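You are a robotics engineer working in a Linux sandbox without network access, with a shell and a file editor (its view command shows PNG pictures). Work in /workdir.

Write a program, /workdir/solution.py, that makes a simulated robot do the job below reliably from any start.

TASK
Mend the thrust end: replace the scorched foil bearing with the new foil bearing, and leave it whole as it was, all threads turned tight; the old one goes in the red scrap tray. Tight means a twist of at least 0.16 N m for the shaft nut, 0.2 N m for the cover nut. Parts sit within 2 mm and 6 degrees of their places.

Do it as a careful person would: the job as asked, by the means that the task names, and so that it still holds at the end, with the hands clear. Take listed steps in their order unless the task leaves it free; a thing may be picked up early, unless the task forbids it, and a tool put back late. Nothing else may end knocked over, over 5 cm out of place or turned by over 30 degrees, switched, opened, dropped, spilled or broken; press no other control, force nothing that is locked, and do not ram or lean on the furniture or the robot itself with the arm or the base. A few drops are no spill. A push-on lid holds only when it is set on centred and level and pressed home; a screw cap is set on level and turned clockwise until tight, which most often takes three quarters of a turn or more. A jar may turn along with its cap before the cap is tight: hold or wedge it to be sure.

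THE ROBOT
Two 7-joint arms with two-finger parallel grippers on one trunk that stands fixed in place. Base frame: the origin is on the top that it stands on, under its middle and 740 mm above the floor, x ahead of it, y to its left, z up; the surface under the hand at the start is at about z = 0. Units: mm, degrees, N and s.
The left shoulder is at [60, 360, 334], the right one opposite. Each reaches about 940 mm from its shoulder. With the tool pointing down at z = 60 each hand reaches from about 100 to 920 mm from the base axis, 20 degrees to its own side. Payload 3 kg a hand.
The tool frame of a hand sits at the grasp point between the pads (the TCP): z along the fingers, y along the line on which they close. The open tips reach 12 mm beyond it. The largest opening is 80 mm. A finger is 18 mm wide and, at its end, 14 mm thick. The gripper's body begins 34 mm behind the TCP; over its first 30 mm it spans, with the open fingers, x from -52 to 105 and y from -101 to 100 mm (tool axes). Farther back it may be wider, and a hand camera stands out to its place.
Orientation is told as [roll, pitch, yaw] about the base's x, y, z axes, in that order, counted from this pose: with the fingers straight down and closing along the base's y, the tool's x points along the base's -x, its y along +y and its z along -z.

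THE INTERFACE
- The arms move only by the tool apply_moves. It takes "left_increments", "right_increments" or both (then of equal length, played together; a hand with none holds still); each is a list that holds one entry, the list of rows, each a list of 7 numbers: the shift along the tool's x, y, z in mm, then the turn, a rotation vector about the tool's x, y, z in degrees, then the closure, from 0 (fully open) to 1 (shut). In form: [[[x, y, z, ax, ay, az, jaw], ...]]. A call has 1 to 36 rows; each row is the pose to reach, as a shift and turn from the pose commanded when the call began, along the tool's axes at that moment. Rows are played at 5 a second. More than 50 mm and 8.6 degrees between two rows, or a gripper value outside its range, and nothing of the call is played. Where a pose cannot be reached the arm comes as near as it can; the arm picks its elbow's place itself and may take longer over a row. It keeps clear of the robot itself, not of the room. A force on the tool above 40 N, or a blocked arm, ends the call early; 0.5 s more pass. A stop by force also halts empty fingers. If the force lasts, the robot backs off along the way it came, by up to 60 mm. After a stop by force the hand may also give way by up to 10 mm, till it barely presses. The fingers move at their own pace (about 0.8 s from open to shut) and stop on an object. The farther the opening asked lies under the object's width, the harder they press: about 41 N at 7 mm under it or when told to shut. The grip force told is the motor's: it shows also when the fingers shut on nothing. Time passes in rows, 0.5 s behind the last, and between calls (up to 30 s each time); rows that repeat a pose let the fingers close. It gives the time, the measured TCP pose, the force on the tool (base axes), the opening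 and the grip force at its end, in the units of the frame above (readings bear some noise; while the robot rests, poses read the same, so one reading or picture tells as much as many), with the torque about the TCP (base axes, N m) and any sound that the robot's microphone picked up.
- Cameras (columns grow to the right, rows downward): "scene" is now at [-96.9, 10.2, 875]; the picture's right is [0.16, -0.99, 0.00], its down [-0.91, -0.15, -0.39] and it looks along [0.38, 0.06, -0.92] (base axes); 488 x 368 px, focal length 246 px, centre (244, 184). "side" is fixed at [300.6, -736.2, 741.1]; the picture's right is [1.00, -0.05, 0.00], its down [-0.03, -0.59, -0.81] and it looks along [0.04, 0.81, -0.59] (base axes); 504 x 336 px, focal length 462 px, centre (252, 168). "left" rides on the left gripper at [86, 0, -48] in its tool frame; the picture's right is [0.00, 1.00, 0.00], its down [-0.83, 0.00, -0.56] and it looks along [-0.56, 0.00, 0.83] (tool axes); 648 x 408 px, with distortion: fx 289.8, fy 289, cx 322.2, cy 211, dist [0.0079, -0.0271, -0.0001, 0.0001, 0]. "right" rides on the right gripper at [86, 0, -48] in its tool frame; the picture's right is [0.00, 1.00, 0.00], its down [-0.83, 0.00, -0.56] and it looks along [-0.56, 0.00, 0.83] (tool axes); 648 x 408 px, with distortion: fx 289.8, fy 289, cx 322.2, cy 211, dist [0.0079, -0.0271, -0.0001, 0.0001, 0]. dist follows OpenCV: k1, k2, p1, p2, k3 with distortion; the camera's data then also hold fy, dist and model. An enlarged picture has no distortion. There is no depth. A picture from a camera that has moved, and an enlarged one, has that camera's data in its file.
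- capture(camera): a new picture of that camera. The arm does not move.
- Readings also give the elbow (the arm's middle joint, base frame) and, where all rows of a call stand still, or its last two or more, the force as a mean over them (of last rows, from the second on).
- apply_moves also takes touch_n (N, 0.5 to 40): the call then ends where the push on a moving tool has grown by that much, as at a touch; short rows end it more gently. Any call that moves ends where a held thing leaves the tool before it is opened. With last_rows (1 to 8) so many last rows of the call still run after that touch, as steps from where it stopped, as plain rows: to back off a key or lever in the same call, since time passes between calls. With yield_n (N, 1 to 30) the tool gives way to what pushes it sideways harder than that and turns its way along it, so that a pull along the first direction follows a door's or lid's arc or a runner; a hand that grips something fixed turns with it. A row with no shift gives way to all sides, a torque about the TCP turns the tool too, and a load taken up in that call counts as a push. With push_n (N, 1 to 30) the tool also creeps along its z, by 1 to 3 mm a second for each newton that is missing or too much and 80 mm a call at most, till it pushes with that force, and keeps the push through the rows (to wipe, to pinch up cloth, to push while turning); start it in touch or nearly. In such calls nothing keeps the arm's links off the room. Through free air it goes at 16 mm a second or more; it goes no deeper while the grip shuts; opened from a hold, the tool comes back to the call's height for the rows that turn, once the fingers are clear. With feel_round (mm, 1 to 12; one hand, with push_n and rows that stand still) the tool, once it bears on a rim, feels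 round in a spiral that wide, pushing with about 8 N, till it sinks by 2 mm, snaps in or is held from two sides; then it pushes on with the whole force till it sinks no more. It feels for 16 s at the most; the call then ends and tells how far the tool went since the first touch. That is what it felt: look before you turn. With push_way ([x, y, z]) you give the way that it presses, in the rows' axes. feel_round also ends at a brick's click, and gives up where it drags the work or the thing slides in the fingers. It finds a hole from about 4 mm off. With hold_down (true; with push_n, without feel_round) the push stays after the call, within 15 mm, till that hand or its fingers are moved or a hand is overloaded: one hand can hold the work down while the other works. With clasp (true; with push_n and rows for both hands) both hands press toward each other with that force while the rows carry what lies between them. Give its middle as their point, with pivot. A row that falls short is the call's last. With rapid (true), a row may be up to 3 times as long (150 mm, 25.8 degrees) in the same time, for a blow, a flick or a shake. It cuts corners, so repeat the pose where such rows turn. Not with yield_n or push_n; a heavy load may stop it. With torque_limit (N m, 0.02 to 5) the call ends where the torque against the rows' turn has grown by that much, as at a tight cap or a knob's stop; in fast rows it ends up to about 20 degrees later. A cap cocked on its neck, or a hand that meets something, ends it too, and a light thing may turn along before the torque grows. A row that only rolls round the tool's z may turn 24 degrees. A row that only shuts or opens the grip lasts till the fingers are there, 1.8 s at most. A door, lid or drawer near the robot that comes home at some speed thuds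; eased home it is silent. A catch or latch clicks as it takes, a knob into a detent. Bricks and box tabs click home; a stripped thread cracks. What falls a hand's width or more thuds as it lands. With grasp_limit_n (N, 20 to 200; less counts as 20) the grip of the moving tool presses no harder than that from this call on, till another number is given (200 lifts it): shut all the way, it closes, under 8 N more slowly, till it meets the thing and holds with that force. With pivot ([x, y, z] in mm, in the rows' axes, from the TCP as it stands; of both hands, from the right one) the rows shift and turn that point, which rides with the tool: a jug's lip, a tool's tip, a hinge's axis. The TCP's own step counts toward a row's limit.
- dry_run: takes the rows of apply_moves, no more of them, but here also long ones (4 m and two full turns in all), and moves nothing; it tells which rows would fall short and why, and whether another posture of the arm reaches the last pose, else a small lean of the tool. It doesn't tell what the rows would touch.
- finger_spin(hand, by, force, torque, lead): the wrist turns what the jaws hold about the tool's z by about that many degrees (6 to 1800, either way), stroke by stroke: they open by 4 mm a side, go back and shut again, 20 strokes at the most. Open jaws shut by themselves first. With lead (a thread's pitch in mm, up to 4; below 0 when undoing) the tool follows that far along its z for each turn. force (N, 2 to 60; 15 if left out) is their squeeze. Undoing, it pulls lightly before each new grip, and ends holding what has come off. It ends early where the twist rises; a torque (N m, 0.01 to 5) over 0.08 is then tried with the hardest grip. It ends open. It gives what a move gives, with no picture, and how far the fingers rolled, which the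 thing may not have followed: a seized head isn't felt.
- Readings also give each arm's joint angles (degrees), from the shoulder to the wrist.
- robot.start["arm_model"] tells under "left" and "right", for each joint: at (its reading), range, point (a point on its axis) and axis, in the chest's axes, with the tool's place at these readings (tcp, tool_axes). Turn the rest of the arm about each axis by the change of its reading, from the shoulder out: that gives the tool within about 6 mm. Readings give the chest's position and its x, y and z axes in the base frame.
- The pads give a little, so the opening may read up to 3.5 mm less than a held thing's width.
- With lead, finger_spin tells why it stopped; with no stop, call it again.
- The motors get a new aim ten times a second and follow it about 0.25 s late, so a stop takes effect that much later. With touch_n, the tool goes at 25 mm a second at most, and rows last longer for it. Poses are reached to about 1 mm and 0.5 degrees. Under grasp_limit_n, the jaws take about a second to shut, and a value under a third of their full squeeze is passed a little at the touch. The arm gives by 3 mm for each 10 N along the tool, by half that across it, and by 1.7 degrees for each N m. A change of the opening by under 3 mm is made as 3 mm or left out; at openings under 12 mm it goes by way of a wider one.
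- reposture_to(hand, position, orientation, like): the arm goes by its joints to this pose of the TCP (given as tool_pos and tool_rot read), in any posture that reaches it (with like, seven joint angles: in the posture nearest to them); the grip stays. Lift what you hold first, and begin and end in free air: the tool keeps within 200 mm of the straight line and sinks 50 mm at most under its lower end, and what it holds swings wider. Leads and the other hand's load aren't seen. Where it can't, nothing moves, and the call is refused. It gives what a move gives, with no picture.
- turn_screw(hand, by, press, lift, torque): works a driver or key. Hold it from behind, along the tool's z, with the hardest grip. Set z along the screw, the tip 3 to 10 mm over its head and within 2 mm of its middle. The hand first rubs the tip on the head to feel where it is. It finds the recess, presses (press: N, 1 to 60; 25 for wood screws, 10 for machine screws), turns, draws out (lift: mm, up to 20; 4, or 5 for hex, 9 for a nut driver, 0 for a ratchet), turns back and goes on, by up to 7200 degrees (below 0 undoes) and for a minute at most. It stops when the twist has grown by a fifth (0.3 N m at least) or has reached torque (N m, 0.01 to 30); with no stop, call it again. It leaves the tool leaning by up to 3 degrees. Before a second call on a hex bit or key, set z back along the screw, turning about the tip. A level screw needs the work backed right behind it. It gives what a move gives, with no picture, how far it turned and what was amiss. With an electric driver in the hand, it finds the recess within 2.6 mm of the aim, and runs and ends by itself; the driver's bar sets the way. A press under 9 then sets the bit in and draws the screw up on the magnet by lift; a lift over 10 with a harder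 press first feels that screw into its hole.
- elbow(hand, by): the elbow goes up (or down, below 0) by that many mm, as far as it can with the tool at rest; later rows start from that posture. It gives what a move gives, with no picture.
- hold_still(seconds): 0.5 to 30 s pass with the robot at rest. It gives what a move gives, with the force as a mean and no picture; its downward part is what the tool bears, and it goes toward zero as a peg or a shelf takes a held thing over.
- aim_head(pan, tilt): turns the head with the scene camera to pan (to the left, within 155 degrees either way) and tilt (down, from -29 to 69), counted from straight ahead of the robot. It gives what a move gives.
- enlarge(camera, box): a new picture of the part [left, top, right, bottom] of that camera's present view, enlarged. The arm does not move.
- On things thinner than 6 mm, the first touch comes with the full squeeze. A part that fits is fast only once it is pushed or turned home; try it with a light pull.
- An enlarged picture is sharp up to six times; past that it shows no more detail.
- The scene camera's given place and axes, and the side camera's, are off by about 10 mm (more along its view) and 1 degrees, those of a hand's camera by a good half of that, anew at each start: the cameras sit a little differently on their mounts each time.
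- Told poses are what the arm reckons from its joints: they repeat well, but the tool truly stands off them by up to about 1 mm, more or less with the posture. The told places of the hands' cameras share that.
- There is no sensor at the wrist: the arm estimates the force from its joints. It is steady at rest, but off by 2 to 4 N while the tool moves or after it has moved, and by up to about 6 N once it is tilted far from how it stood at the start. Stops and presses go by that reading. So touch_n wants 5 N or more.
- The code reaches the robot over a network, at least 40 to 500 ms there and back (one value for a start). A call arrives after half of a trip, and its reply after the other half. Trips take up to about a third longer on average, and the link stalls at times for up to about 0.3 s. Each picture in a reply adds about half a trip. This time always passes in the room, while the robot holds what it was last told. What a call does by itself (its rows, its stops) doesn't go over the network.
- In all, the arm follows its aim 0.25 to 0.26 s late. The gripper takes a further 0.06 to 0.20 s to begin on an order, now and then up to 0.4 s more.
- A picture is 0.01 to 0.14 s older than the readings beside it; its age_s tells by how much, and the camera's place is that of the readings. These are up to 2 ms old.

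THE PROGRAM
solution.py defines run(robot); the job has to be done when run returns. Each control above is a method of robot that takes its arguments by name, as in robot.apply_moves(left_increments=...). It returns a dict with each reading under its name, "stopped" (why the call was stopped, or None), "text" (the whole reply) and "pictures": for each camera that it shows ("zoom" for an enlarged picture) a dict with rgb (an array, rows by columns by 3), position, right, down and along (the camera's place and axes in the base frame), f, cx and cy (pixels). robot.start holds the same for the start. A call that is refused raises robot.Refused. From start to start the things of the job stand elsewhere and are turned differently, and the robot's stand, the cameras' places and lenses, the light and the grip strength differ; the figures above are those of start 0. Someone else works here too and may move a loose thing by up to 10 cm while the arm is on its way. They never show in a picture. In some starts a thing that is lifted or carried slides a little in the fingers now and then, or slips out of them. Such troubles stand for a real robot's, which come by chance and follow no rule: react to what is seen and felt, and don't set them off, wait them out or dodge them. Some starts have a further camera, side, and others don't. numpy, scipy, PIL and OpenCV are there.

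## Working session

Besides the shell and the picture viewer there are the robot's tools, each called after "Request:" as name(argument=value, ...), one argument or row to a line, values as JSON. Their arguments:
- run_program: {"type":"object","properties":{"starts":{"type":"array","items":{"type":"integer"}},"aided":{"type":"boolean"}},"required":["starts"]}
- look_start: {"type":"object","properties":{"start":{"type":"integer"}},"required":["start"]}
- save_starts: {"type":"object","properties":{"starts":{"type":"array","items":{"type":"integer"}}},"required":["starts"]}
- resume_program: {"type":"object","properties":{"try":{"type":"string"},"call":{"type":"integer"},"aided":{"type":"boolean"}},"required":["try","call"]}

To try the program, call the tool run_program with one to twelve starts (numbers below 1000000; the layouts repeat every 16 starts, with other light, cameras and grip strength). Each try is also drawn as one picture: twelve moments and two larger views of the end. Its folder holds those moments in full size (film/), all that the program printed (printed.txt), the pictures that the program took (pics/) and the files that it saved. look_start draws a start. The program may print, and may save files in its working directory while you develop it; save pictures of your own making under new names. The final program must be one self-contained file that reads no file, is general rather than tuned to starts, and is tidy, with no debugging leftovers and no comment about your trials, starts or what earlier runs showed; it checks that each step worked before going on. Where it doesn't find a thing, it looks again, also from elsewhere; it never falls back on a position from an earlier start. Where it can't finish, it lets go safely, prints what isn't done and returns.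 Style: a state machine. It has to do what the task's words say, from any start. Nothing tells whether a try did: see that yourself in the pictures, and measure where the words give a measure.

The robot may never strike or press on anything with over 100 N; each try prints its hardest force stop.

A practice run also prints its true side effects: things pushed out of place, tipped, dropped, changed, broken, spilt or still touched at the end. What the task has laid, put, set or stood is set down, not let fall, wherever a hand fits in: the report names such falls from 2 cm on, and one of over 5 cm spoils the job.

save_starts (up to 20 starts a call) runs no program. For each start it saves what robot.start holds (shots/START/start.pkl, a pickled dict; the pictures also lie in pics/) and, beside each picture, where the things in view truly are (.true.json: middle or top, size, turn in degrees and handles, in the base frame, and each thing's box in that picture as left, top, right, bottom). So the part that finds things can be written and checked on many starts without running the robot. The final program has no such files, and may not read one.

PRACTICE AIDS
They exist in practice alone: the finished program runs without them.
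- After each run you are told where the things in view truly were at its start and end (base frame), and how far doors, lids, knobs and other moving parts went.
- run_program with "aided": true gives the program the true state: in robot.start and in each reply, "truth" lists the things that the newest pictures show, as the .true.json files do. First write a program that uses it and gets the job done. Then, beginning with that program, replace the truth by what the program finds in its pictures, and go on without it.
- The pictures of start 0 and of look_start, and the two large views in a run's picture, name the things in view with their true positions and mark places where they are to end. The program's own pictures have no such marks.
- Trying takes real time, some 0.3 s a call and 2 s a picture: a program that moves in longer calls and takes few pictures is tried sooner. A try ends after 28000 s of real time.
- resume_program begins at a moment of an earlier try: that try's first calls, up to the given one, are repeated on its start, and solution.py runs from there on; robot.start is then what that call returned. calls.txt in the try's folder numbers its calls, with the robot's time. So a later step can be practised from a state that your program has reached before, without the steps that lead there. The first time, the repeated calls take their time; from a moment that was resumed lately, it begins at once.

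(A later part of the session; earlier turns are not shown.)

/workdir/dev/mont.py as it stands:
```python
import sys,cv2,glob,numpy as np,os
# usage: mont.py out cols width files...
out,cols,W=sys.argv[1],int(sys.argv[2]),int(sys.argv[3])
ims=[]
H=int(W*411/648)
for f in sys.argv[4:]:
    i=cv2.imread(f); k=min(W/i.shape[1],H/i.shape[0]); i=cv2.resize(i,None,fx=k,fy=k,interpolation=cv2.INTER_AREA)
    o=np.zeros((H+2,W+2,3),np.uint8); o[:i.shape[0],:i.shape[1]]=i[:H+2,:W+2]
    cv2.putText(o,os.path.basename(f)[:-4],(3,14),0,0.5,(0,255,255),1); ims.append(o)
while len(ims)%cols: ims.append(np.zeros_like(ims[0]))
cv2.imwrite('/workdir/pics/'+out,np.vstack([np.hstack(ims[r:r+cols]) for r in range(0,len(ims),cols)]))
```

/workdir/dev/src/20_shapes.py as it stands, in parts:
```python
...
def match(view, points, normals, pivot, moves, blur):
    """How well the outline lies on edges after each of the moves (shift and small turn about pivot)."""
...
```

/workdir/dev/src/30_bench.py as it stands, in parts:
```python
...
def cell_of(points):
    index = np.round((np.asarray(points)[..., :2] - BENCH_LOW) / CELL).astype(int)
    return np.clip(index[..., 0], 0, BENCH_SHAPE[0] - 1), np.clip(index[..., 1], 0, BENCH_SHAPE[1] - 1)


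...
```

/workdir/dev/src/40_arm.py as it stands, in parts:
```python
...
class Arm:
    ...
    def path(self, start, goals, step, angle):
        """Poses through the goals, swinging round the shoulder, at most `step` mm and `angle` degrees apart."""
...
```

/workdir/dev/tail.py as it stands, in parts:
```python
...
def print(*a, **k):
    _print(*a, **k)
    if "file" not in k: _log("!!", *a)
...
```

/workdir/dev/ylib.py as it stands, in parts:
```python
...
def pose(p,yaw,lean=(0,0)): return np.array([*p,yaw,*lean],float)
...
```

View /workdir/runs/019_start0/film.png

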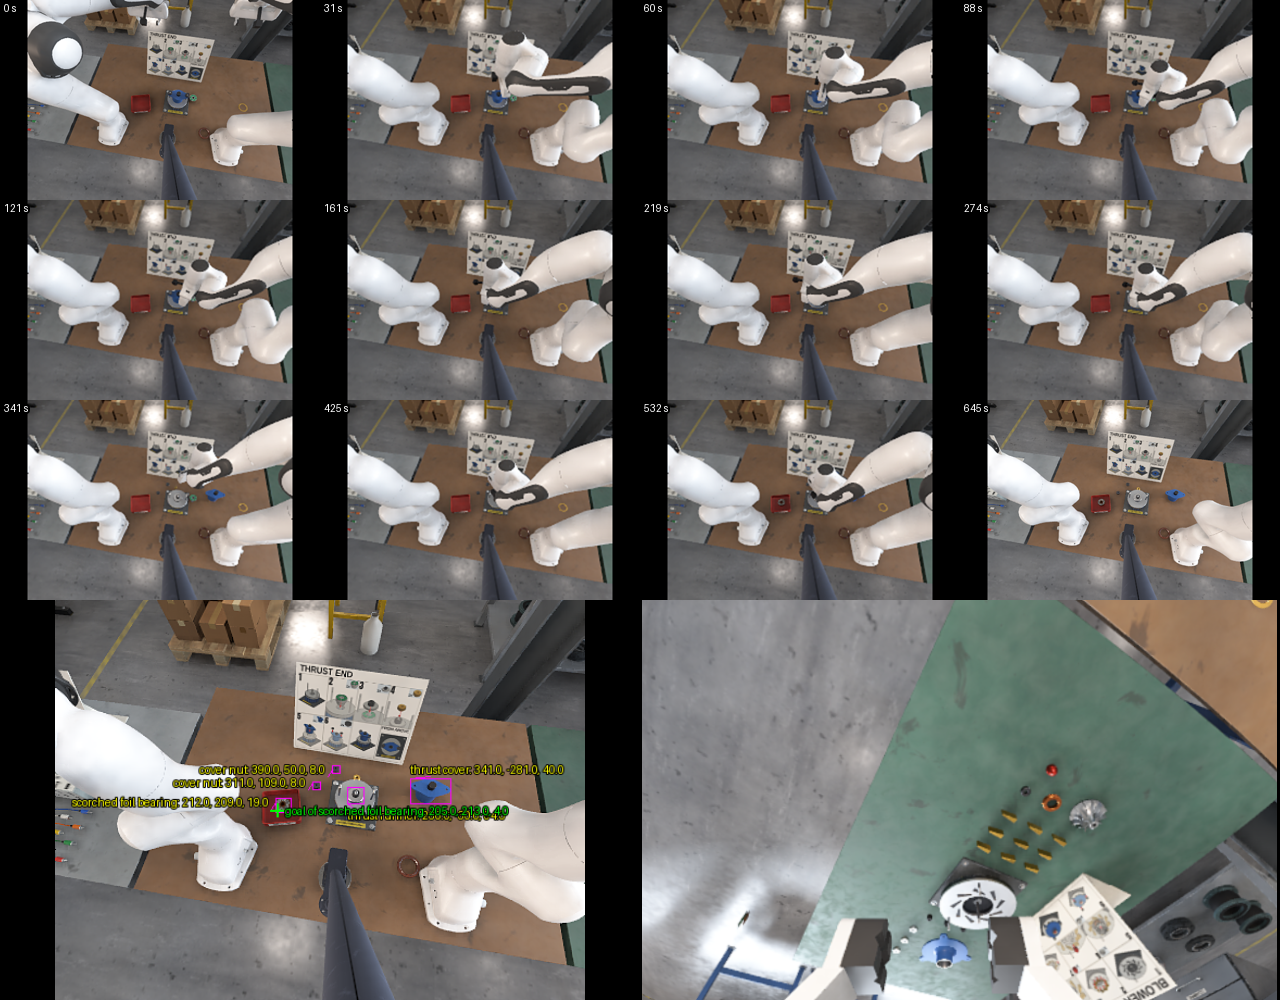

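```bash
cd /workdir; cat > dev/lg.sh <<'EOF'
#!/bin/bash
# usage: lg.sh rundir fromcall tocall
awk -v a=$2 -v b=$3 '/^[0-9]+ /{n=$1} n>=a && n<=b' /workdir/runs/$1*/log.txt | grep -v "^T0\|   err \| dry . [0-9]* ok" | sed -e "s/{'camera': 'right', 'box': .*//" -e 's/, / /g' -e 's/ span .*//' -e 's/stopped in row/row/; s/(right hand): //; s/the force on the tool changed by as much.*/TOUCH/; s/; the commanded pose.*//' -e 's/  */ /g' | cut -c1-${4:-170}
EOF
chmod +x dev/lg.sh; grep -n "^==\|^!!" runs/019_start0/log.txt | cut -c1-90 | awk -F: '{print $2 $3}' | tr '\n' ';' | cut -c1-2500; echo; grep -B3 "^!! " runs/019_start0/log.txt | grep "^[0-9]" | cut -d' ' -f1 | tr '\n' ' '; dev/lg.sh 019 63 84
```

```text
== SURVEY  t 0 real 0;== CALIBRATE  t 25.3 real 25;== MAP  t 54.9 real 54;== UNSCREW right cover nut t 54.9 real 55;== STOW right cover nut t 132.4 real 151;== UNSCREW left cover nut t 143.3 real 168;== STOW left cover nut t 218.8 real 261;== LIFT_OFF cover t 235.1 real 285;== STOW cover t 248.0 real 298;== UNSCREW shaft nut t 259.4 real 314;== STOW shaft nut t 334.4 real 411;!! stow (shaft nut) the right arm stopped short;== RECOVER shaft nut t 340.9 real 421;== SEARCH shaft nut t 344.3 real 424;== LIFT_OFF runner t 348.4 real 429;== STOW runner t 360.4 real 442;== LIFT_OFF scorched bearing t 372.4 real 462;!! lift_off (scorched bearing) the right arm stopped short;== RECOVER scorched bearing t 388.8 real 480;== SEARCH scorched bearing t 392.4 real 497;== LIFT_OFF scorched bearing t 396.4 real 517;!! lift_off (scorched bearing) it is not seen on its post;== RECOVER scorched bearing t 400.1 real 535;== SEARCH scorched bearing t 403.5 real 550;== LIFT_OFF scorched bearing t 407.0 real 569;!! lift_off (scorched bearing) it is not seen on its post;== RECOVER scorched bearing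 t 410.8 real 587;== SEARCH scorched bearing t 414.2 real 602;== LIFT_OFF scorched bearing t 417.8 real 619;!! lift_off (scorched bearing) it is not seen on its post;== RECOVER scorched bearing t 421.4 real 638;== SEARCH scorched bearing t 424.9 real 653;== LIFT_OFF scorched bearing t 428.4 real 670;== SCRAP scorched bearing t 444.3 real 720;== FETCH new bearing t 457.9 real 741;== SEAT new bearing t 471.7 real 754;!! seat (new bearing) the right arm stopped short;== RECOVER new bearing t 489.4 real 778;== SEAT new bearing t 492.7 real 782;!! seat (new bearing) it is not seen in the fingers;== RECOVER new bearing t 493.7 real 784;== SEARCH new bearing t 497.2 real 786;== FETCH runner t 501.3 real 790;!! fetch (runner) the right arm stopped short;== RECOVER runner t 514.8 real 802;== SEAT runner t 517.0 real 806;== FETCH shaft nut t 534.5 real 832;!! fetch (shaft nut) neither hand can get at it;== RECOVER shaft nut t 548.1 real 842;== SEARCH shaft nut t 551.4 real 844;== FETCH shaft nut t 561.2 real 854;!! fetch (shaft nut) neither hand can get at it;== RECOVER shaft nut t 571.7 real 861;== SEARCH shaft nut t 575.0 real 864;== FETCH shaft nut t 584.8 real 873;!! fetch (shaft nut) neither hand can get at it;== RECOVER shaft nut t 595.2 real 880;== SEARCH shaft nut t 598.5 real 883;== FETCH shaft nut t 608.3 real 892;!! fetch (shaft nut) neither hand can get at it;== RECOVER shaft nut t 618.8

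167 168 198 199 200 210 220 230 271 272 273 278 292 293 294 307 308 319 320 331 332 343 344 355 356 63 t=129.5 r n=15 p [259.6 -83.2 148.2] [-0.1 0.1 -110.7] F [0.2 0.9 0.2] Tz 0.08 w 25.2 g 41.5 
64 t=130.9 r n=4 p [259.4 -83.0 153.2] [-0.1 0.1 -110.8] F [0.9 0.9 -0.4] Tz -0.02 w 25.2 g 41.2 
65 t=132.4 r n=5 p [260.2 -83.3 168.5] [-0.1 0.1 -110.8] F [0.2 0.3 -1.0] Tz -0.07 w 25.2 g 41.3 
== STOW right cover nut t 132.4 real 151
67 t=135.9 r n=14 p [309.5 109.2 104.2] [0.1 0.1 -112.8] F [0.9 0.7 0.8] Tz -0.04 w 25.2 g 40.3 
68 capture {'camera': 'right'}
 truth cover nut [260.0 23.0 135.0] [128.0 143.0] yaw -90.0 tilt 0
 truth cover nut [310.0 109.0 98.0] [91.0 106.0] yaw 148.0 tilt 0
69 enlarge 
 truth cover nut [260.0 23.0 135.0] [128.0 143.0] yaw -90.0 tilt 0
 truth cover nut [310.0 109.0 98.0] [91.0 106.0] yaw 148.0 tilt 0
 fit COVER_NUT [309.22 109.35 90.26] yaw -112.8 tilt 0.4 score 0.52 moved [-0.37 -0.57 -0.56]
 fit COVER_NUT [309.48 109.76 90.47] yaw -112.8 tilt 0.2 score 0.54 moved [ 0.1 -0.49 -0.77]
70 t=137.9 r n=5 p [310.0 109.2 22.0] [0.1 0.1 -112.8] F [0.4 -0.5 -0.5] Tz -0.09 w 25.2 g 41.1 
71 t=140.5 r n=15 {'touch_n': 8} p [310.4 110.3 13.8] [0.1 0.1 -112.8] F [-0.1 0.6 -1.6] Tz 0.02 w 25.2 g 40.7 ["row 10 TOUCH
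72 t=141.7 r n=2 p [310.4 109.4 13.6] [0.1 0.1 -113.3] F [-0.2 -0.1 -1.8] Tz 0.03 w 34.0 g 0.1 
73 t=143.3 r n=5 p [310.5 109.5 63.8] [0.1 0.1 -113.3] F [0.4 -1.0 0.5] Tz -0.12 w 34.0 g 0.1 
74 enlarge 
 truth cover nut [260.0 23.0 135.0] [128.0 143.0] yaw -90.0 tilt 0
 truth cover nut [311.0 109.0 8.0] [0.0 15.0] yaw 148.0 tilt 0
 fit COVER_NUT [310.73 110.25 0. ] yaw -112.8 tilt 0.0 score 0.56 moved [ 0.35 -0.61 0. ]
== UNSCREW left cover nut t 143.3 real 168
75 t=144.4 r n=2 p [310.6 109.4 63.7] [0.1 0.1 -113.3] F [0.3 -0.8 0.6] Tz -0.12 w 34.0 g 0.0 
76 t=151.8 r n=34 p [260.2 23.5 167.6] [0.0 0.0 17.2] F [1.3 0.2 -0.8] Tz 0.08 w 34.0 g 0.1 
77 enlarge 
 truth cover nut [260.0 23.0 135.0] [128.0 143.0] yaw -90.0 tilt 0
 truth cover nut [311.0 109.0 8.0] [0.0 15.0] yaw 148.0 tilt 0
 fit COVER_NUT [259.95 23.28 127.56] yaw -90.1 tilt 0.0 score 0.46 moved [ 0. -0.02 0.44]
78 t=153.0 r n=2 p [260.4 23.7 165.2] [0.0 0.0 17.2] F [0.1 -0.4 -1.5] Tz 0.1 w 34.0 g 0.1 
79 t=155.5 r n=10 {'touch_n': 8} p [260.5 23.5 142.0] [0.0 0.0 17.2] F [0.1 0.0 0.0] Tz 0.09 w 34.0 g 0.2 
82 t=157.2 r n=5 p [260.4 23.9 142.0] [0.0 -0.2 -42.8] F [-0.8 -0.7 1.1] Tz 0.09 w 34.0 g 0.1 
83 t=161.2 r n=15 p [259.8 23.3 142.6] [-0.1 0.0 -102.6] F [0.5 0.2 1.1] Tz 0.11 w 25.2 g 40.8 
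84 t=164.9 r n=15 p [260.1 23.4 142.9] [-0.2 0.1 -42.6] F [0.3 1.8 0.9] Tz -0.01 w 34.0 g 0.1 
```

```bash
cd /workdir; dev/lg.sh 019 164 212 | grep -v "truth cover nut"; echo ...; dev/lg.sh 019 232 300 | grep -v "truth cover"
```

```text
164 t=331.9 r n=15 p [260.2 -29.3 125.5] [0.1 0.1 -106.3] F [0.6 -0.6 0.0] Tz 0.02 w 24.8 g 40.8 
165 t=333.2 r n=4 p [260.2 -29.8 129.9] [0.1 0.1 -106.4] F [1.2 0.0 -0.5] Tz -0.01 w 24.8 g 40.8 
166 t=334.4 r n=3 p [260.1 -29.5 140.0] [0.1 0.1 -106.4] F [0.1 0.8 -0.5] Tz -0.12 w 24.8 g 40.8 
== STOW shaft nut t 334.4 real 411
168 t=340.9 r n=35 p [380.8 -101.3 129.8] [0.0 0.2 30.4] F [-0.2 1.3 0.6] Tz 0.03 w 0.0 g 30.6 ['heard: thud' 'row 30 the held thing left the tool
!! stow (shaft nut): the right arm stopped short: row 30 the held thing left the tool
== RECOVER shaft nut t 340.9 real 421
169 t=342.0 r n=0 {'seconds': 0.5} p [380.7 -101.1 129.7] [0.0 0.1 30.5] F [-0.1 0.8 0.5] Tz 0.0 w 0.0 g 30.6 
170 t=343.3 r n=2 p [380.6 -101.1 129.7] [0.0 0.1 30.5] F [0.0 0.7 0.6] Tz 0.0 w 34.0 g 0.1 
171 t=344.3 r n=2 p [380.4 -101.2 130.8] [0.0 0.1 30.5] F [0.5 0.7 0.7] Tz -0.1 w 34.0 g 0.1 
== SEARCH shaft nut t 344.3 real 424
172 t=345.3 r n=2 p [380.4 -101.2 130.8] [0.0 0.1 30.5] F [0.6 0.6 0.8] Tz -0.1 w 34.0 g 0.1 
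174 t=348.4 r n=12 p [370.8 -190.4 280.5] [0.1 0.0 83.9] F [2.2 -0.4 -1.0] Tz -0.03 w 34.0 g 0.1 
175 capture {'camera': 'right'}
 truth shaft nut [364.0 -32.0 8.0] [0.0 15.0] yaw 150.0 tilt 0
176 enlarge 
 truth shaft nut [364.0 -32.0 8.0] [0.0 15.0] yaw 150.0 tilt 0
 fit SHAFT_NUT [364.22 -31.58 0. ] yaw 0.0 tilt 0.0 score 0.53 moved [-0.78 5.92 0. ]
 fit SHAFT_NUT [364.22 -31.58 0. ] yaw 0.0 tilt 0.0 score 0.53 moved [ 0.01 -0. 0. ]
== LIFT_OFF runner t 348.4 real 429
178 t=350.1 r n=2 p [370.8 -190.4 280.4] [0.1 0.0 83.9] F [2.2 -0.4 -1.1] Tz -0.02 w 40.1 g 0.0 
179 t=352.9 r n=11 p [259.6 -29.6 139.2] [0.2 -0.1 49.9] F [0.9 0.0 0.8] Tz 0.09 w 40.1 g 0.0 
180 enlarge 
 truth thrust runner [260.0 -30.0 94.0] [84.0 104.0] yaw -90.0 tilt 0
 fit RUNNER [259.73 -29.6 83.66] yaw -90.1 tilt 0.0 score 0.48 moved [0. 0.14 0.34]
181 t=356.4 r n=14 {'touch_n': 8} p [260.3 -29.6 104.4] [0.2 -0.1 49.9] F [0.0 -1.2 0.7] Tz 0.09 w 40.1 g 0.0 
182 t=357.8 r n=2 p [260.3 -29.6 104.4] [0.1 -0.1 49.9] F [-0.6 -2.0 2.1] Tz 0.09 w 23.5 g 40.8 
183 t=360.4 r n=10 p [260.0 -30.1 144.8] [0.2 -0.1 49.9] F [1.0 0.9 -2.3] Tz -0.13 w 23.5 g 41.0 
== STOW runner t 360.4 real 442
185 t=365.1 r n=20 p [481.1 -319.7 111.0] [0.1 -0.2 30.4] F [0.6 1.5 -0.6] Tz 0.02 w 23.5 g 40.7 
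186 capture {'camera': 'right'}
 truth thrust runner [481.0 -320.0 101.0] [91.0 111.0] yaw -110.0 tilt 0
187 enlarge 
 truth thrust runner [481.0 -320.0 101.0] [91.0 111.0] yaw -110.0 tilt 0
 fit RUNNER [ 480.45 -319.81 90.54] yaw 30.4 tilt 0.4 score 0.54 moved [ 0.29 -0.06 -0.28]
 fit RUNNER [ 480.29 -319.89 90.58] yaw 30.4 tilt 0.1 score 0.53 moved [ 0.46 -0.04 -0.32]
188 t=367.1 r n=5 p [481.3 -320.0 28.1] [0.0 -0.2 30.4] F [0.7 0.7 -0.8] Tz 0.03 w 23.5 g 40.8 
189 t=369.6 r n=15 {'touch_n': 8} p [482.0 -319.2 20.4] [0.0 -0.2 30.4] F [-0.1 1.9 0.2] Tz -0.05 w 23.5 g 40.4 ["row 10 TOUCH
190 t=370.8 r n=2 p [481.0 -319.5 20.4] [0.0 -0.2 30.4] F [0.2 1.5 0.0] Tz 0.01 w 40.5 g 0.1 
191 t=372.4 r n=5 p [481.4 -319.4 70.6] [0.0 -0.2 30.4] F [0.4 0.4 -0.7] Tz 0.0 w 40.5 g 0.1 
192 enlarge 
 truth thrust runner [482.0 -320.0 10.0] [0.0 20.0] yaw -110.0 tilt 0
 fit RUNNER [ 481.35 -319.54 0. ] yaw 30.4 tilt 0.0 score 0.57 moved [ 0.14 -0.12 0. ]
== LIFT_OFF scorched bearing t 372.4 real 462
194 t=374.0 r n=2 p [481.4 -319.4 70.5] [0.0 -0.2 30.4] F [0.3 0.3 -0.8] Tz -0.01 w 62.6 g 0.0 
195 t=377.8 r n=16 p [259.8 -29.8 138.5] [0.1 0.1 49.9] F [0.9 -0.5 1.1] Tz 0.05 w 62.6 g 0.0 
196 enlarge 
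 truth scorched foil bearing [260.0 -30.0 69.0] [54.0 84.0] yaw -90.0 tilt 0
 fit OLD_BEARING [259.76 -29.63 53.77] yaw -90.1 tilt 0.0 score 0.46 moved [0. 0.1 0.23]
197 t=383.0 r n=22 {'touch_n': 8} p [260.0 -30.0 84.5] [0.1 0.1 49.9] F [1.5 -0.4 1.1] Tz 0.01 w 62.6 g 0.0 
198 t=384.4 r n=2 p [260.0 -30.1 84.5] [0.1 0.1 49.9] F [0.9 -1.5 2.3] Tz 0.0 w 49.6 g 40.7 
199 t=387.1 r n=11 p [260.1 -29.9 104.4] [0.1 0.1 49.9] F [0.0 0.5 -1.5] Tz -0.15 w 49.6 g 41.0 
200 t=388.8 r n=12 p [259.4 -29.2 132.1] [0.1 -0.1 50.0] F [0.5 0.2 -0.1] Tz -0.12 w 19.7 g 0.1 ['row 6 the held thing left the tool
!! lift_off (scorched bearing): the right arm stopped short: row 6 the held thing left the tool
== RECOVER scorched bearing t 388.8 real 480
201 t=389.9 r n=0 {'seconds': 0.5} p [259.4 -29.3 131.9] [0.1 0.0 50.0] F [0.7 0.1 0.1] Tz -0.12 w 0.0 g 31.9 
202 t=391.4 r n=2 p [259.3 -29.3 131.8] [0.1 0.0 50.0] F [0.6 0.1 -0.1] Tz -0.12 w 61.5 g 0.1 
203 t=392.4 r n=2 p [259.4 -29.4 132.7] [0.1 0.0 50.0] F [1.0 0.2 -0.1] Tz -0.11 w 61.5 g 0.1 
== SEARCH scorched bearing t 392.4 real 497
204 t=393.4 r n=2 p [259.4 -29.4 132.7] [0.1 0.0 50.0] F [1.2 0.3 -0.2] Tz -0.11 w 61.5 g 0.0 
205 t=396.4 r n=12 p [259.5 -30.2 230.0] [0.0 0.2 103.6] F [1.3 0.9 2.1] Tz -0.21 w 61.5 g 0.0 
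206 enlarge 
 truth scorched foil bearing [253.0 -29.0 69.0] [54.0 84.0] yaw -87.0 tilt 0
 fit OLD_BEARING [260.35 -29.69 51.15] yaw -90.1 tilt 0.0 score 0.25 moved [-0. -0.5 34.25]
== LIFT_OFF scorched bearing t 396.4 real 517
208 t=397.7 r n=2 p [259.5 -30.3 229.9] [0.0 0.2 103.6] F [1.5 0.8 2.1] Tz -0.21 w 61.5 g 0.1 
209 t=400.1 r n=9 p [260.1 -29.7 138.5] [0.0 -0.3 129.8] F [-1.0 0.3 -0.2] Tz -0.09 w 61.5 g 0.0 
210 enlarge 
 truth scorched foil bearing [253.0 -29.0 69.0] [54.0 84.0] yaw -87.0 tilt 0
 fit OLD_BEARING [260.47 -29.18 53.71] yaw -90.1 tilt 0.0 score 0.18 moved [-0. -0.82 -2.56]
!! lift_off (scorched bearing): it is not seen on its post
== RECOVER scorched bearing t 400.1 real 535
211 t=401.3 r n=0 {'seconds': 0.5} p [260.1 -29.7 138.5] [0.0 -0.3 129.8] F [-0.9 0.4 -0.3] Tz -0.09 w 61.5 g 0.0 
212 t=402.5 r n=2 p [260.1 -29.7 138.5] [0.0 -0.3 129.7] F [-1.0 0.2 -0.5] Tz -0.09 w 67.7 g 0.0 
...
232 t=423.9 r n=2 p [260.1 -29.5 138.8] [0.0 0.2 130.0] F [1.8 0.0 1.2] Tz 0.01 w 67.7 g 0.0 
233 t=424.9 r n=2 p [259.9 -29.3 139.9] [0.0 0.2 130.0] F [2.0 0.3 1.2] Tz -0.05 w 67.7 g 0.0 
== SEARCH scorched bearing t 424.9 real 653
234 t=426.0 r n=2 p [259.9 -29.4 139.8] [0.0 0.2 130.0] F [1.9 0.2 1.0] Tz -0.05 w 61.5 g 0.1 
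235 t=428.4 r n=9 p [259.5 -30.3 229.8] [0.1 -0.2 104.0] F [-0.9 -0.2 -1.6] Tz -0.13 w 61.5 g 0.1 
236 enlarge 
 truth scorched foil bearing [253.0 -29.0 69.0] [54.0 84.0] yaw -87.0 tilt 0
 fit OLD_BEARING [260.38 -29.45 55.43] yaw -90.1 tilt 0.0 score 0.24 moved [-0. -0.64 29.97]
== LIFT_OFF scorched bearing t 428.4 real 670
238 t=429.7 r n=2 p [259.5 -30.3 229.7] [0.1 -0.2 104.0] F [-0.8 -0.3 -1.6] Tz -0.13 w 61.5 g 0.0 
239 t=432.1 r n=9 p [259.8 -29.5 138.5] [0.1 0.0 129.8] F [2.0 -0.7 -0.2] Tz 0.02 w 61.5 g 0.1 
240 enlarge 
 truth scorched foil bearing [253.0 -29.0 69.0] [54.0 84.0] yaw -87.0 tilt 0
 fit OLD_BEARING [258.35 -30.94 56.12] yaw -90.1 tilt 0.0 score 0.22 moved [-0. 1.94 -0.69]
241 t=437.1 r n=21 {'touch_n': 8} p [260.0 -29.5 86.4] [0.1 0.0 129.7] F [1.3 0.8 -0.5] Tz 0.03 w 61.5 g 0.1 
242 t=438.7 r n=2 p [260.0 -29.5 86.4] [0.0 0.0 129.8] F [0.1 -0.3 2.5] Tz 0.0 w 49.6 g 40.6 
243 t=441.5 r n=11 p [260.2 -29.7 106.5] [0.0 0.0 129.7] F [0.1 0.4 -2.5] Tz -0.13 w 49.6 g 40.8 
244 t=444.3 r n=11 p [260.2 -29.9 155.4] [0.1 0.0 129.7] F [-0.3 0.9 -1.3] Tz -0.03 w 49.6 g 41.3 
== SCRAP scorched bearing t 444.3 real 720
246 t=448.3 r n=16 p [214.1 211.0 124.2] [-0.1 -0.1 70.0] F [0.5 -0.7 -0.8] Tz 0.01 w 49.3 g 39.3 
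247 capture {'camera': 'right'}
 truth scorched foil bearing [214.0 211.0 106.0] [91.0 122.0] yaw -148.0 tilt 0
 fit TRAY [211.21 208.04 0. ] yaw 14.0 tilt 0.0 score 0.27 moved [-2.3 -2.82 0. ]
249 t=449.7 r n=2 p [211.8 208.2 124.4] [-0.1 -0.1 70.0] F [2.2 -0.2 -1.1] Tz -0.02 w 49.3 g 39.6 
250 capture {'camera': 'right'}
 truth scorched foil bearing [212.0 208.0 107.0] [92.0 122.0] yaw -148.0 tilt 0
 fit TRAY [211.02 207.59 0. ] yaw 14.4 tilt 0.0 score 0.27 moved [-0.18 -0.45 0. ]
251 enlarge 
 truth scorched foil bearing [212.0 208.0 107.0] [92.0 122.0] yaw -148.0 tilt 0
 fit OLD_BEARING [211.81 208.91 91.2 ] yaw 70.0 tilt 0.5 score 0.46 moved [-0.66 0.04 2.92]
 fit OLD_BEARING [211.66 208.5 91.31] yaw 70.0 tilt 0.1 score 0.44 moved [-0.22 0.05 2.81]
252 t=452.0 r n=5 p [212.1 207.8 50.1] [-0.1 -0.1 70.0] F [-0.3 0.4 -1.8] Tz -0.1 w 49.3 g 40.1 
253 t=455.2 r n=20 {'touch_n': 8} p [211.5 208.6 36.9] [-0.1 -0.1 70.0] F [0.3 1.0 -1.2] Tz 0.07 w 49.3 g 40.5 ["row 13 TOUCH
254 t=456.4 r n=2 p [211.4 208.6 37.0] [-0.1 -0.1 70.0] F [0.2 0.9 1.1] Tz 0.07 w 57.5 g 0.1 
255 t=457.9 r n=5 p [212.1 208.0 86.2] [-0.1 -0.1 70.0] F [1.4 0.3 1.1] Tz 0.02 w 57.5 g 0.0 
256 enlarge 
 truth scorched foil bearing [212.0 209.0 19.0] [4.0 34.0] yaw -148.0 tilt 0
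 fit OLD_BEARING [211.32 208.51 4. ] yaw 70.0 tilt 0.0 score 0.42 moved [-0.04 -0.39 0. ]
== FETCH new bearing t 457.9 real 741
257 t=459.4 r n=2 p [211.9 208.0 86.4] [-0.1 -0.1 70.0] F [1.4 -0.4 0.7] Tz 0.04 w 62.2 g 0.1 
259 t=463.3 r n=16 p [301.8 -139.0 120.7] [0.1 0.2 77.5] F [0.2 -1.2 0.4] Tz -0.02 w 62.2 g 0.2 
260 enlarge 
 truth new foil bearing [301.0 -140.0 15.0] [0.0 30.0] yaw 56.0 tilt 0
 fit NEW_BEARING [ 301.17 -140.69 0. ] yaw 0.0 tilt 0.0 score 0.64 moved [-1.04 -1.44 0. ]
261 t=464.6 r n=3 p [301.5 -140.6 55.1] [0.0 0.2 77.5] F [0.6 -1.0 2.4] Tz -0.04 w 62.2 g 0.0 
262 enlarge 
 truth new foil bearing [301.0 -140.0 15.0] [0.0 30.0] yaw 56.0 tilt 0
 fit NEW_BEARING [ 300.72 -140.67 0. ] yaw 0.0 tilt 0.0 score 0.54 moved [-0.45 0.02 0. ]
263 t=465.8 r n=2 p [301.5 -140.7 55.1] [0.1 0.2 77.5] F [0.6 -0.9 2.4] Tz -0.03 w 62.2 g 0.0 
264 t=468.4 r n=10 {'touch_n': 8} p [300.9 -140.9 30.2] [0.1 0.2 77.5] F [2.9 0.3 -0.3] Tz 0.02 w 62.2 g 0.1 
265 t=470.2 r n=2 p [301.0 -140.8 30.4] [0.1 0.2 77.5] F [2.8 0.5 0.3] Tz 0.0 w 49.6 g 40.4 
266 t=471.7 r n=4 p [301.2 -140.9 46.0] [0.1 0.2 77.5] F [2.5 1.0 -1.5] Tz -0.03 w 49.6 g 40.7 
== SEAT new bearing t 471.7 real 754
268 t=475.6 r n=16 p [259.8 -30.0 163.8] [0.0 0.2 49.8] F [1.0 0.1 -1.5] Tz 0.04 w 49.3 g 40.3 
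269 enlarge 
 truth new foil bearing [260.0 -30.0 149.0] [134.0 164.0] yaw 28.0 tilt 0
 fit NEW_BEARING [259.87 -29.3 132.96] yaw 49.8 tilt 0.3 score 0.45 moved [-0.52 0.15 0.44]
 fit NEW_BEARING [259.7 -29.49 133.04] yaw 49.8 tilt 0.1 score 0.45 moved [-0.26 0.16 0.36]
270 t=477.0 r n=3 p [259.8 -30.1 152.9] [0.0 0.2 49.8] F [-0.2 -1.1 -1.5] Tz 0.05 w 49.3 g 41.1 
271 t=484.8 r n=36 {'touch_n': 8} p [259.8 -30.5 102.4] [0.0 0.2 49.8] F [1.5 0.6 -1.6] Tz 0.04 w 49.3 g 40.4 
272 t=488.6 r n=17 {'touch_n': 8} p [260.1 -30.3 84.5] [0.0 0.3 49.8] F [0.5 1.5 -2.2] Tz -0.07 w 49.3 g 40.3 ["row 16 TOUCH
273 t=489.4 r n=2 p [260.3 -30.1 84.7] [0.0 0.2 49.8] F [0.6 0.3 0.3] Tz -0.07 w 62.6 g 0.1 ['row 1 the force on the tool passed its limit at 40 N (the readings are from 
!! seat (new bearing): the right arm stopped short: row 1 the force on the tool passed its limit at 40 N (the readings are from after the stop)
== RECOVER new bearing t 489.4 real 778
274 t=490.5 r n=0 {'seconds': 0.5} p [260.3 -30.1 84.7] [0.0 0.2 49.8] F [0.9 0.5 0.3] Tz -0.07 w 50.0 g 1.6 
275 t=492.7 r n=8 p [260.0 -30.7 165.1] [0.1 0.2 49.8] F [1.1 -1.0 -1.1] Tz -0.13 w 61.9 g 0.1 
== SEAT new bearing t 492.7 real 782
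277 t=493.7 r n=2 p [260.2 -30.4 163.3] [0.1 0.2 49.8] F [1.7 -0.4 -0.3] Tz -0.02 w 61.9 g 0.0 
278 enlarge 
 truth new foil bearing [260.0 -30.0 69.0] [54.0 84.0] yaw 28.0 tilt 0
 fit NEW_BEARING [254.01 -36.43 137.13] yaw 49.8 tilt 8.2 score 0.12 moved [ 8.94 0.38 -4.57]
!! seat (new bearing): it is not seen in the fingers
== RECOVER new bearing t 493.7 real 784
279 t=495.0 r n=0 {'seconds': 0.5} p [260.2 -30.4 163.3] [0.1 0.2 49.8] F [1.7 -0.6 -0.4] Tz -0.03 w 61.9 g 0.0 
280 t=496.2 r n=2 p [260.2 -30.4 163.3] [0.1 0.2 49.8] F [1.7 -0.6 -0.5] Tz -0.02 w 68.0 g 0.0 
281 t=497.2 r n=2 p [260.1 -30.6 164.3] [0.1 0.2 49.8] F [2.1 -0.7 -0.8] Tz -0.08 w 68.0 g 0.0 
== SEARCH new bearing t 497.2 real 786
282 t=498.3 r n=2 p [260.1 -30.6 164.2] [0.1 0.2 49.8] F [2.1 -0.6 -0.9] Tz -0.08 w 61.9 g 0.1 
283 t=501.3 r n=12 p [259.8 -29.7 229.9] [0.0 -0.1 103.7] F [0.7 -0.3 -1.2] Tz -0.07 w 61.9 g 0.0 
284 enlarge 
 truth new foil bearing [260.0 -30.0 69.0] [54.0 84.0] yaw 28.0 tilt 0
 fit NEW_BEARING [260.38 -29.5 51.56] yaw -90.1 tilt 0.0 score 0.46 moved [-0. -0.57 33.84]
== FETCH runner t 501.3 real 790
285 t=502.9 r n=2 p [259.7 -29.7 229.8] [0.0 -0.1 103.7] F [0.7 -0.2 -1.2] Tz -0.07 w 39.8 g 0.0 
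287 t=507.2 r n=18 p [481.3 -319.3 110.4] [0.1 -0.1 120.3] F [1.7 -0.7 -0.4] Tz -0.07 w 39.8 g 0.1 
288 enlarge 
 truth thrust runner [482.0 -320.0 10.0] [0.0 20.0] yaw -110.0 tilt 0
 fit RUNNER [ 481.57 -319.57 0. ] yaw 30.4 tilt 0.0 score 0.58 moved [ 0.23 -0.03 0. ]
289 t=508.6 r n=3 p [481.6 -319.4 45.4] [0.1 -0.2 120.3] F [1.1 0.9 0.8] Tz -0.06 w 39.8 g 0.0 
290 enlarge 
 truth thrust runner [482.0 -320.0 10.0] [0.0 20.0] yaw -110.0 tilt 0
 fit RUNNER [ 481.64 -319.59 0. ] yaw 30.4 tilt 0.0 score 0.59 moved [ 0.07 -0.02 0. ]
291 t=510.0 r n=2 p [481.6 -319.4 45.5] [0.1 -0.2 120.3] F [1.1 0.8 0.9] Tz -0.06 w 39.8 g 0.0 
292 t=512.5 r n=10 {'touch_n': 8} p [481.9 -319.5 20.5] [0.1 -0.2 120.8] F [-0.2 0.0 0.9] Tz 0.04 w 39.8 g 0.0 
293 t=513.7 r n=2 p [481.9 -319.5 20.5] [0.1 -0.2 120.8] F [-0.7 0.1 1.1] Tz 0.05 w 23.5 g 41.0 
294 t=514.8 r n=4 p [481.2 -320.9 25.3] [0.1 -0.2 120.8] F [1.5 0.9 -0.1] Tz 0.07 w 24.8 g 0.1 ['row 3 the force on the tool passed its limit at 40 N (the readings are fr
!! fetch (runner): the right arm stopped short: row 3 the force on the tool passed its limit at 40 N (the readings are from after the stop)
== RECOVER runner t 514.8 real 802
295 t=515.8 r n=0 {'seconds': 0.5} p [481.2 -320.9 25.3] [0.1 -0.2 120.8] F [1.1 0.7 -0.4] Tz 0.07 w 23.1 g 41.1 
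296 t=517.0 r n=3 p [481.4 -320.7 39.0] [0.1 -0.2 120.8] F [-0.3 -1.0 -1.5] Tz -0.14 w 23.1 g 40.9 
== SEAT runner t 517.0 real 806
298 t=523.1 r n=27 p [260.0 -28.7 153.7] [0.2 -0.1 129.8] F [0.8 0.6 -1.3] Tz 0.07 w 23.1 g 41.4 
299 enlarge 
 truth thrust runner [260.0 -29.0 138.0] [128.0 149.0] yaw -104.0 tilt 0
 fit RUNNER [259.27 -28.54 128.27] yaw 129.8 tilt 0.2 score 0.60 moved [-0.56 0.14 4.93]
 fit RUNNER [259.33 -28.62 128.27] yaw 129.8 tilt 0.1 score 0.60 moved [-0.45 0.15 4.93]
300 t=524.8 r n=3 p [260.8 -29.4 147.4] [0.2 -0.1 129.8] F [0.9 1.5 -0.7] Tz 0.03 w 23.1 g 40.5 
```

```bash
cd /workdir; python dev/mont.py a.png 3 640 runs/019_start0/pics/{196_zoom,206_zoom,210_zoom,175_right,247_right,284_zoom}.png; dev/lg.sh 019 300 312 | grep -v "truth cover"; grep -c . runs/019_start0/calls.txt; ls runs/019_start0
```

```text
300 t=524.8 r n=3 p [260.8 -29.4 147.4] [0.2 -0.1 129.8] F [0.9 1.5 -0.7] Tz 0.03 w 23.1 g 40.5 
301 t=531.5 r n=32 {'touch_n': 8} p [260.6 -30.0 109.4] [0.1 0.0 129.8] F [-0.9 -1.1 0.1] Tz 0.01 w 23.1 g 40.8 ["row 31 TOUCH
302 t=532.9 r n=2 p [260.6 -30.0 109.4] [0.2 -0.1 129.8] F [-0.8 -0.6 -0.4] Tz 0.02 w 40.1 g 0.1 
303 t=534.5 r n=5 p [260.6 -29.9 134.0] [0.1 -0.1 129.8] F [2.1 0.0 -0.6] Tz -0.07 w 40.1 g 0.1 
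304 enlarge 
 truth thrust runner [260.0 -30.0 94.0] [84.0 104.0] yaw -104.0 tilt 0
 fit RUNNER [259.98 -29.57 83.68] yaw -90.1 tilt 0.0 score 0.55 moved [-0. -0.19 2.32]
== FETCH shaft nut t 534.5 real 832
305 t=535.8 r n=2 p [260.6 -29.8 133.9] [0.1 -0.1 129.8] F [2.2 0.0 -0.6] Tz -0.08 w 34.3 g 0.2 
306 t=544.5 r n=36 p [9.5 -888.4 485.4] [-0.1 0.2 -49.1] F [1.1 0.9 1.1] Tz -0.07 w 34.3 g 0.1 
307 t=546.8 r n=5 p [-78.8 -881.3 500.8] [0.0 -0.1 -59.9] F [0.6 -1.2 1.1] Tz -0.09 w 34.3 g 0.1 
308 t=548.1 l n=2 p [-80.3 881.7 500.1] [0.0 0.1 59.9] F [0.2 0.1 0.7] Tz 0.17 w 34.3 g 0.0 
!! fetch (shaft nut): neither hand can get at it
== RECOVER shaft nut t 548.1 real 842
309 t=549.3 r n=0 {'seconds': 0.5} p [-78.7 -881.3 500.8] [0.0 -0.1 -59.9] F [0.6 -1.0 1.3] Tz -0.09 w 34.3 g 0.0 
310 t=550.4 l n=2 p [-80.2 881.8 500.0] [0.0 0.1 59.9] F [0.2 0.1 0.7] Tz 0.16 w 40.1 g 0.1 
311 t=551.4 l n=2 p [-80.4 881.7 501.2] [0.0 0.1 60.0] F [-0.2 0.2 0.2] Tz 0.21 w 40.1 g 0.0 
== SEARCH shaft nut t 551.4 real 844
312 t=552.4 l n=2 p [-80.3 881.7 500.2] [0.0 0.1 59.9] F [0.0 0.2 1.1] Tz 0.23 w 40.1 g 0.1 
358
calls.txt
film
film.png
log.txt
pics
printed.txt
room.pkl
solution.py[ WARN:0@0.009] global loadsave.cpp:275 findDecoder imread_('runs/019_start0/pics/196_zoom.png'): can't open/read file: check file path/integrity
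Traceback (most recent call last):
  File "/workdir/dev/mont.py", line 7, in <module>
    i=cv2.imread(f); k=min(W/i.shape[1],H/i.shape[0]); i=cv2.resize(i,None,fx=k,fy=k,interpolation=cv2.INTER_AREA)
                             ^^^^^^^
AttributeError: 'NoneType' object has no attribute 'shape'
```

View /workdir/pics/a.png

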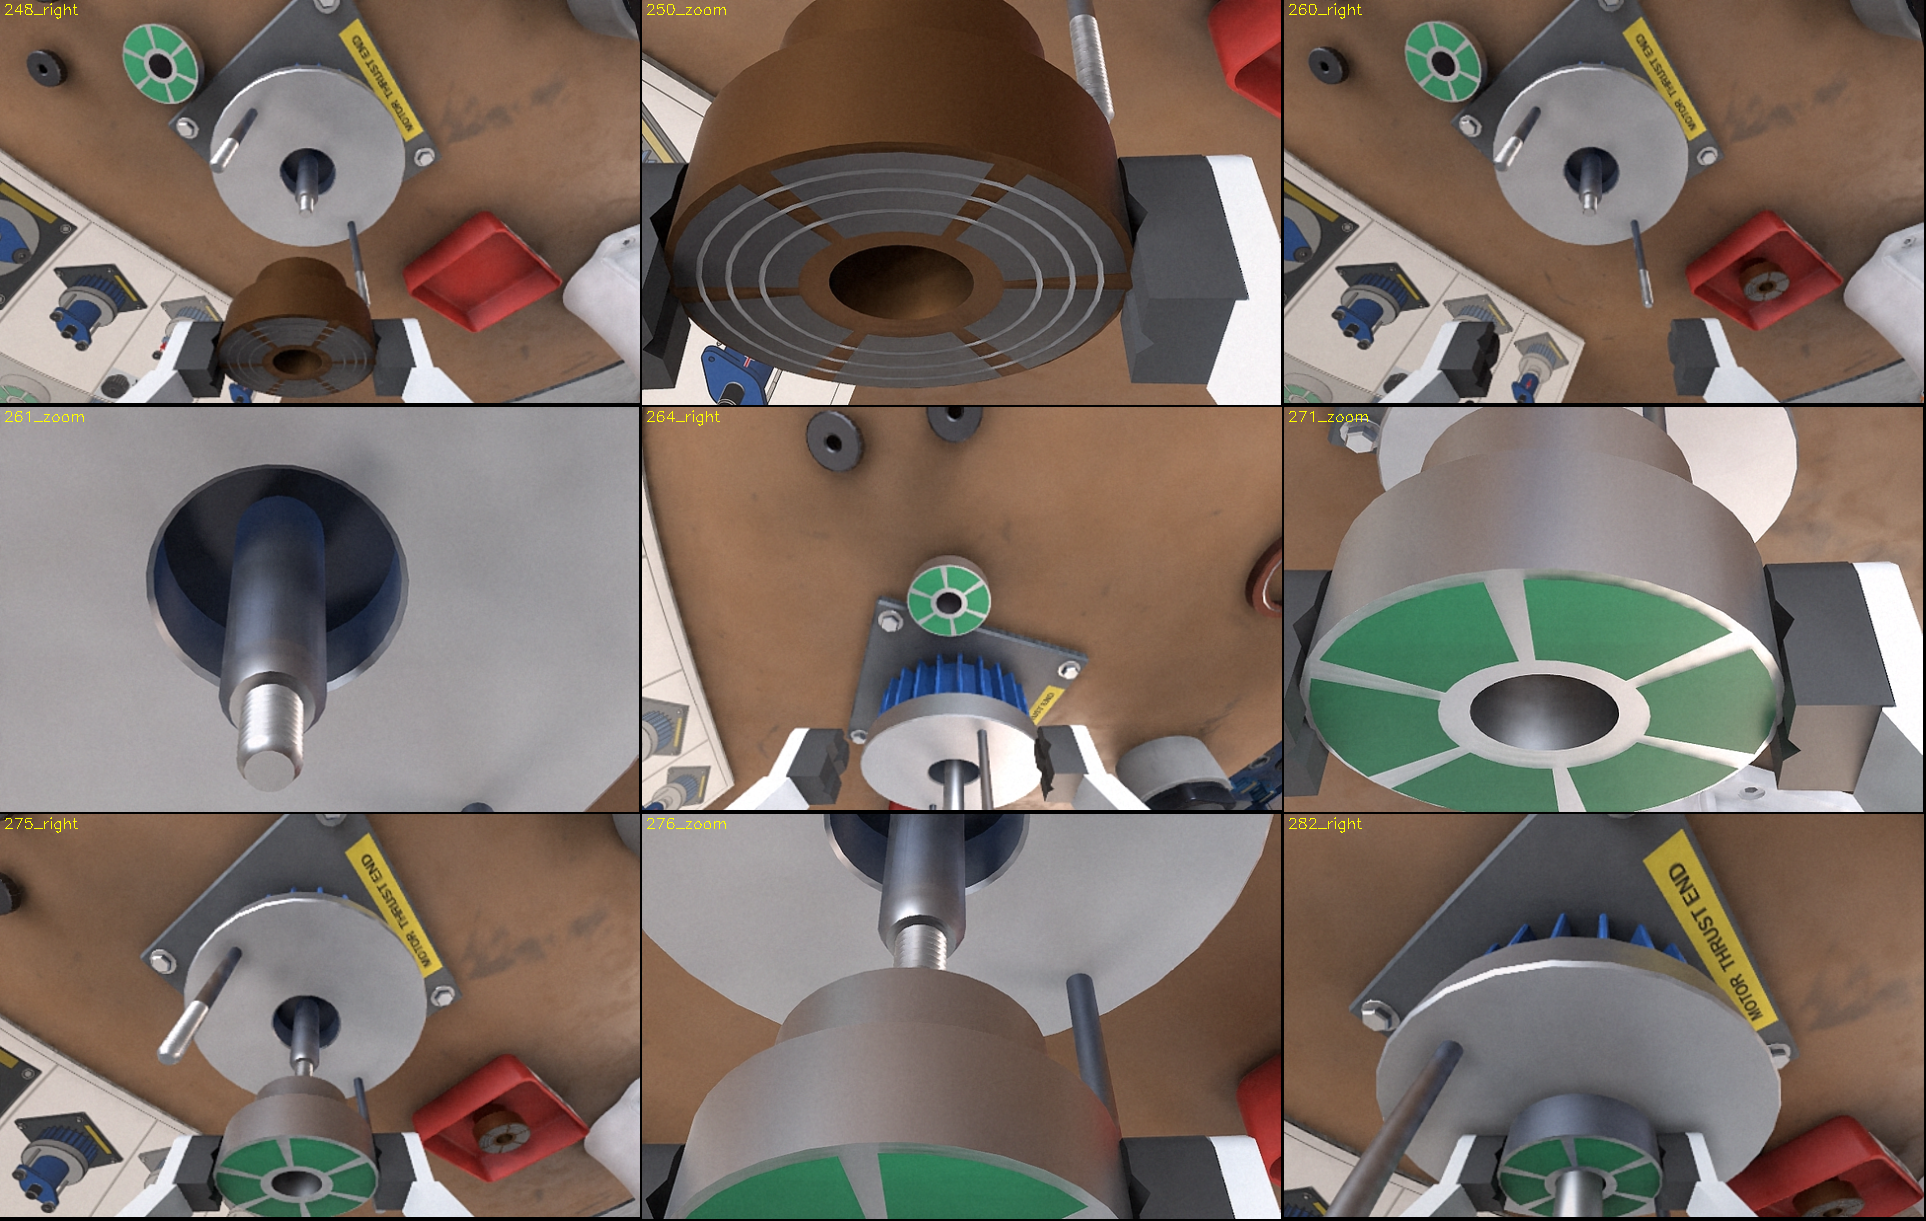

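```bash
cd /workdir; ls runs/019_start0/pics | grep png | tr '\n' ' '; echo; python - <<'EOF'
import pickle,numpy as np,sys
sys.path.insert(0,'dev')
from base import *
d=pickle.load(open('runs/019_start0/room.pkl','rb'))
U=d['unknown']
for y in (-160,-100,-32,50,110,200):
    print(y,[int(U[cell_of(np.array([x,y]))]) for x in range(340,600,15)])
EOF
```

```text
000_left.png 000_right.png 000_scene.png 000_side.png 005_right.png 009_right.png 012_right.png 016_right.png 019_zoom.png 023_zoom.png 026_zoom.png 030_zoom.png 033_zoom.png 037_zoom.png 040_zoom.png 044_zoom.png 054_zoom.png 058_zoom.png 062_zoom.png 066_zoom.png 070_zoom.png 074_zoom.png 078_zoom.png 085_right.png 086_zoom.png 092_zoom.png 096_zoom.png 105_zoom.png 109_zoom.png 112_zoom.png 116_zoom.png 120_zoom.png 123_zoom.png 127_zoom.png 135_right.png 136_zoom.png 142_zoom.png 146_zoom.png 153_right.png 154_zoom.png 160_zoom.png 163_zoom.png 172_zoom.png 175_zoom.png 179_zoom.png 182_zoom.png 186_zoom.png 189_zoom.png 195_zoom.png 208_right.png 209_zoom.png 213_zoom.png 220_right.png 221_zoom.png 226_zoom.png 230_zoom.png 241_zoom.png 245_zoom.png 252_zoom.png 256_zoom.png 262_zoom.png 266_zoom.png 273_zoom.png 277_zoom.png 285_right.png 288_right.png 289_zoom.png 294_zoom.png 298_zoom.png 300_zoom.png 308_zoom.png 317_zoom.png 324_zoom.png 328_zoom.png 330_zoom.png 339_zoom.png 345_zoom.png 358_right.png 359_zoom.png 370_right.png 371_zoom.png 383_right.png 384_zoom.png 396_right.png 397_zoom.png 
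-160 [0, 0, 0, 0, 0, 0, 0, 0, 90, 105, 135, 165, 195, 210, 300, 300, 300, 120]
-100 [0, 0, 0, 0, 0, 0, 0, 0, 90, 195, 210, 240, 270, 300, 300, 300, 300, 285]
-32 [0, 0, 0, 0, 0, 0, 0, 0, 75, 210, 270, 300, 300, 300, 300, 300, 300, 285]
50 [0, 0, 0, 0, 0, 0, 0, 0, 45, 180, 210, 225, 255, 300, 300, 300, 300, 300]
110 [0, 0, 0, 0, 0, 0, 0, 0, 0, 135, 150, 180, 210, 300, 300, 300, 300, 300]
200 [0, 0, 0, 0, 0, 0, 0, 0, 0, 60, 75, 105, 135, 150, 180, 300, 300, 300]
```

```bash
cd /workdir; cat > dev/pic.py <<'EOF'
import sys,glob,re,subprocess,os
def files(run):
    d=glob.glob(f'/workdir/runs/{run}*')[0]
    n=[int(l.split()[0]) for l in open(d+'/log.txt') if re.match(r'\d+ (capture|enlarge)',l)]
    f=sorted((x for x in glob.glob(d+'/pics/*.png') if not os.path.basename(x).startswith('000')),key=lambda x:int(os.path.basename(x).split('_')[0]))
    return dict(zip(n,f))
if __name__=='__main__':
    out=[]
    for a in sys.argv[1:]:
        if '_' in a: m=files(a)
        else: out.append(m[min(k for k in m if k>=int(a))])
    if os.path.exists('/workdir/pics/a.png'): os.remove('/workdir/pics/a.png')
    subprocess.run(['python','/workdir/dev/mont.py','a.png',str(min(3,len(out))),'480',*out])
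EOF
python dev/pic.py 019_start0 196 206 210 175 247 284
```

```text
(no output)
```

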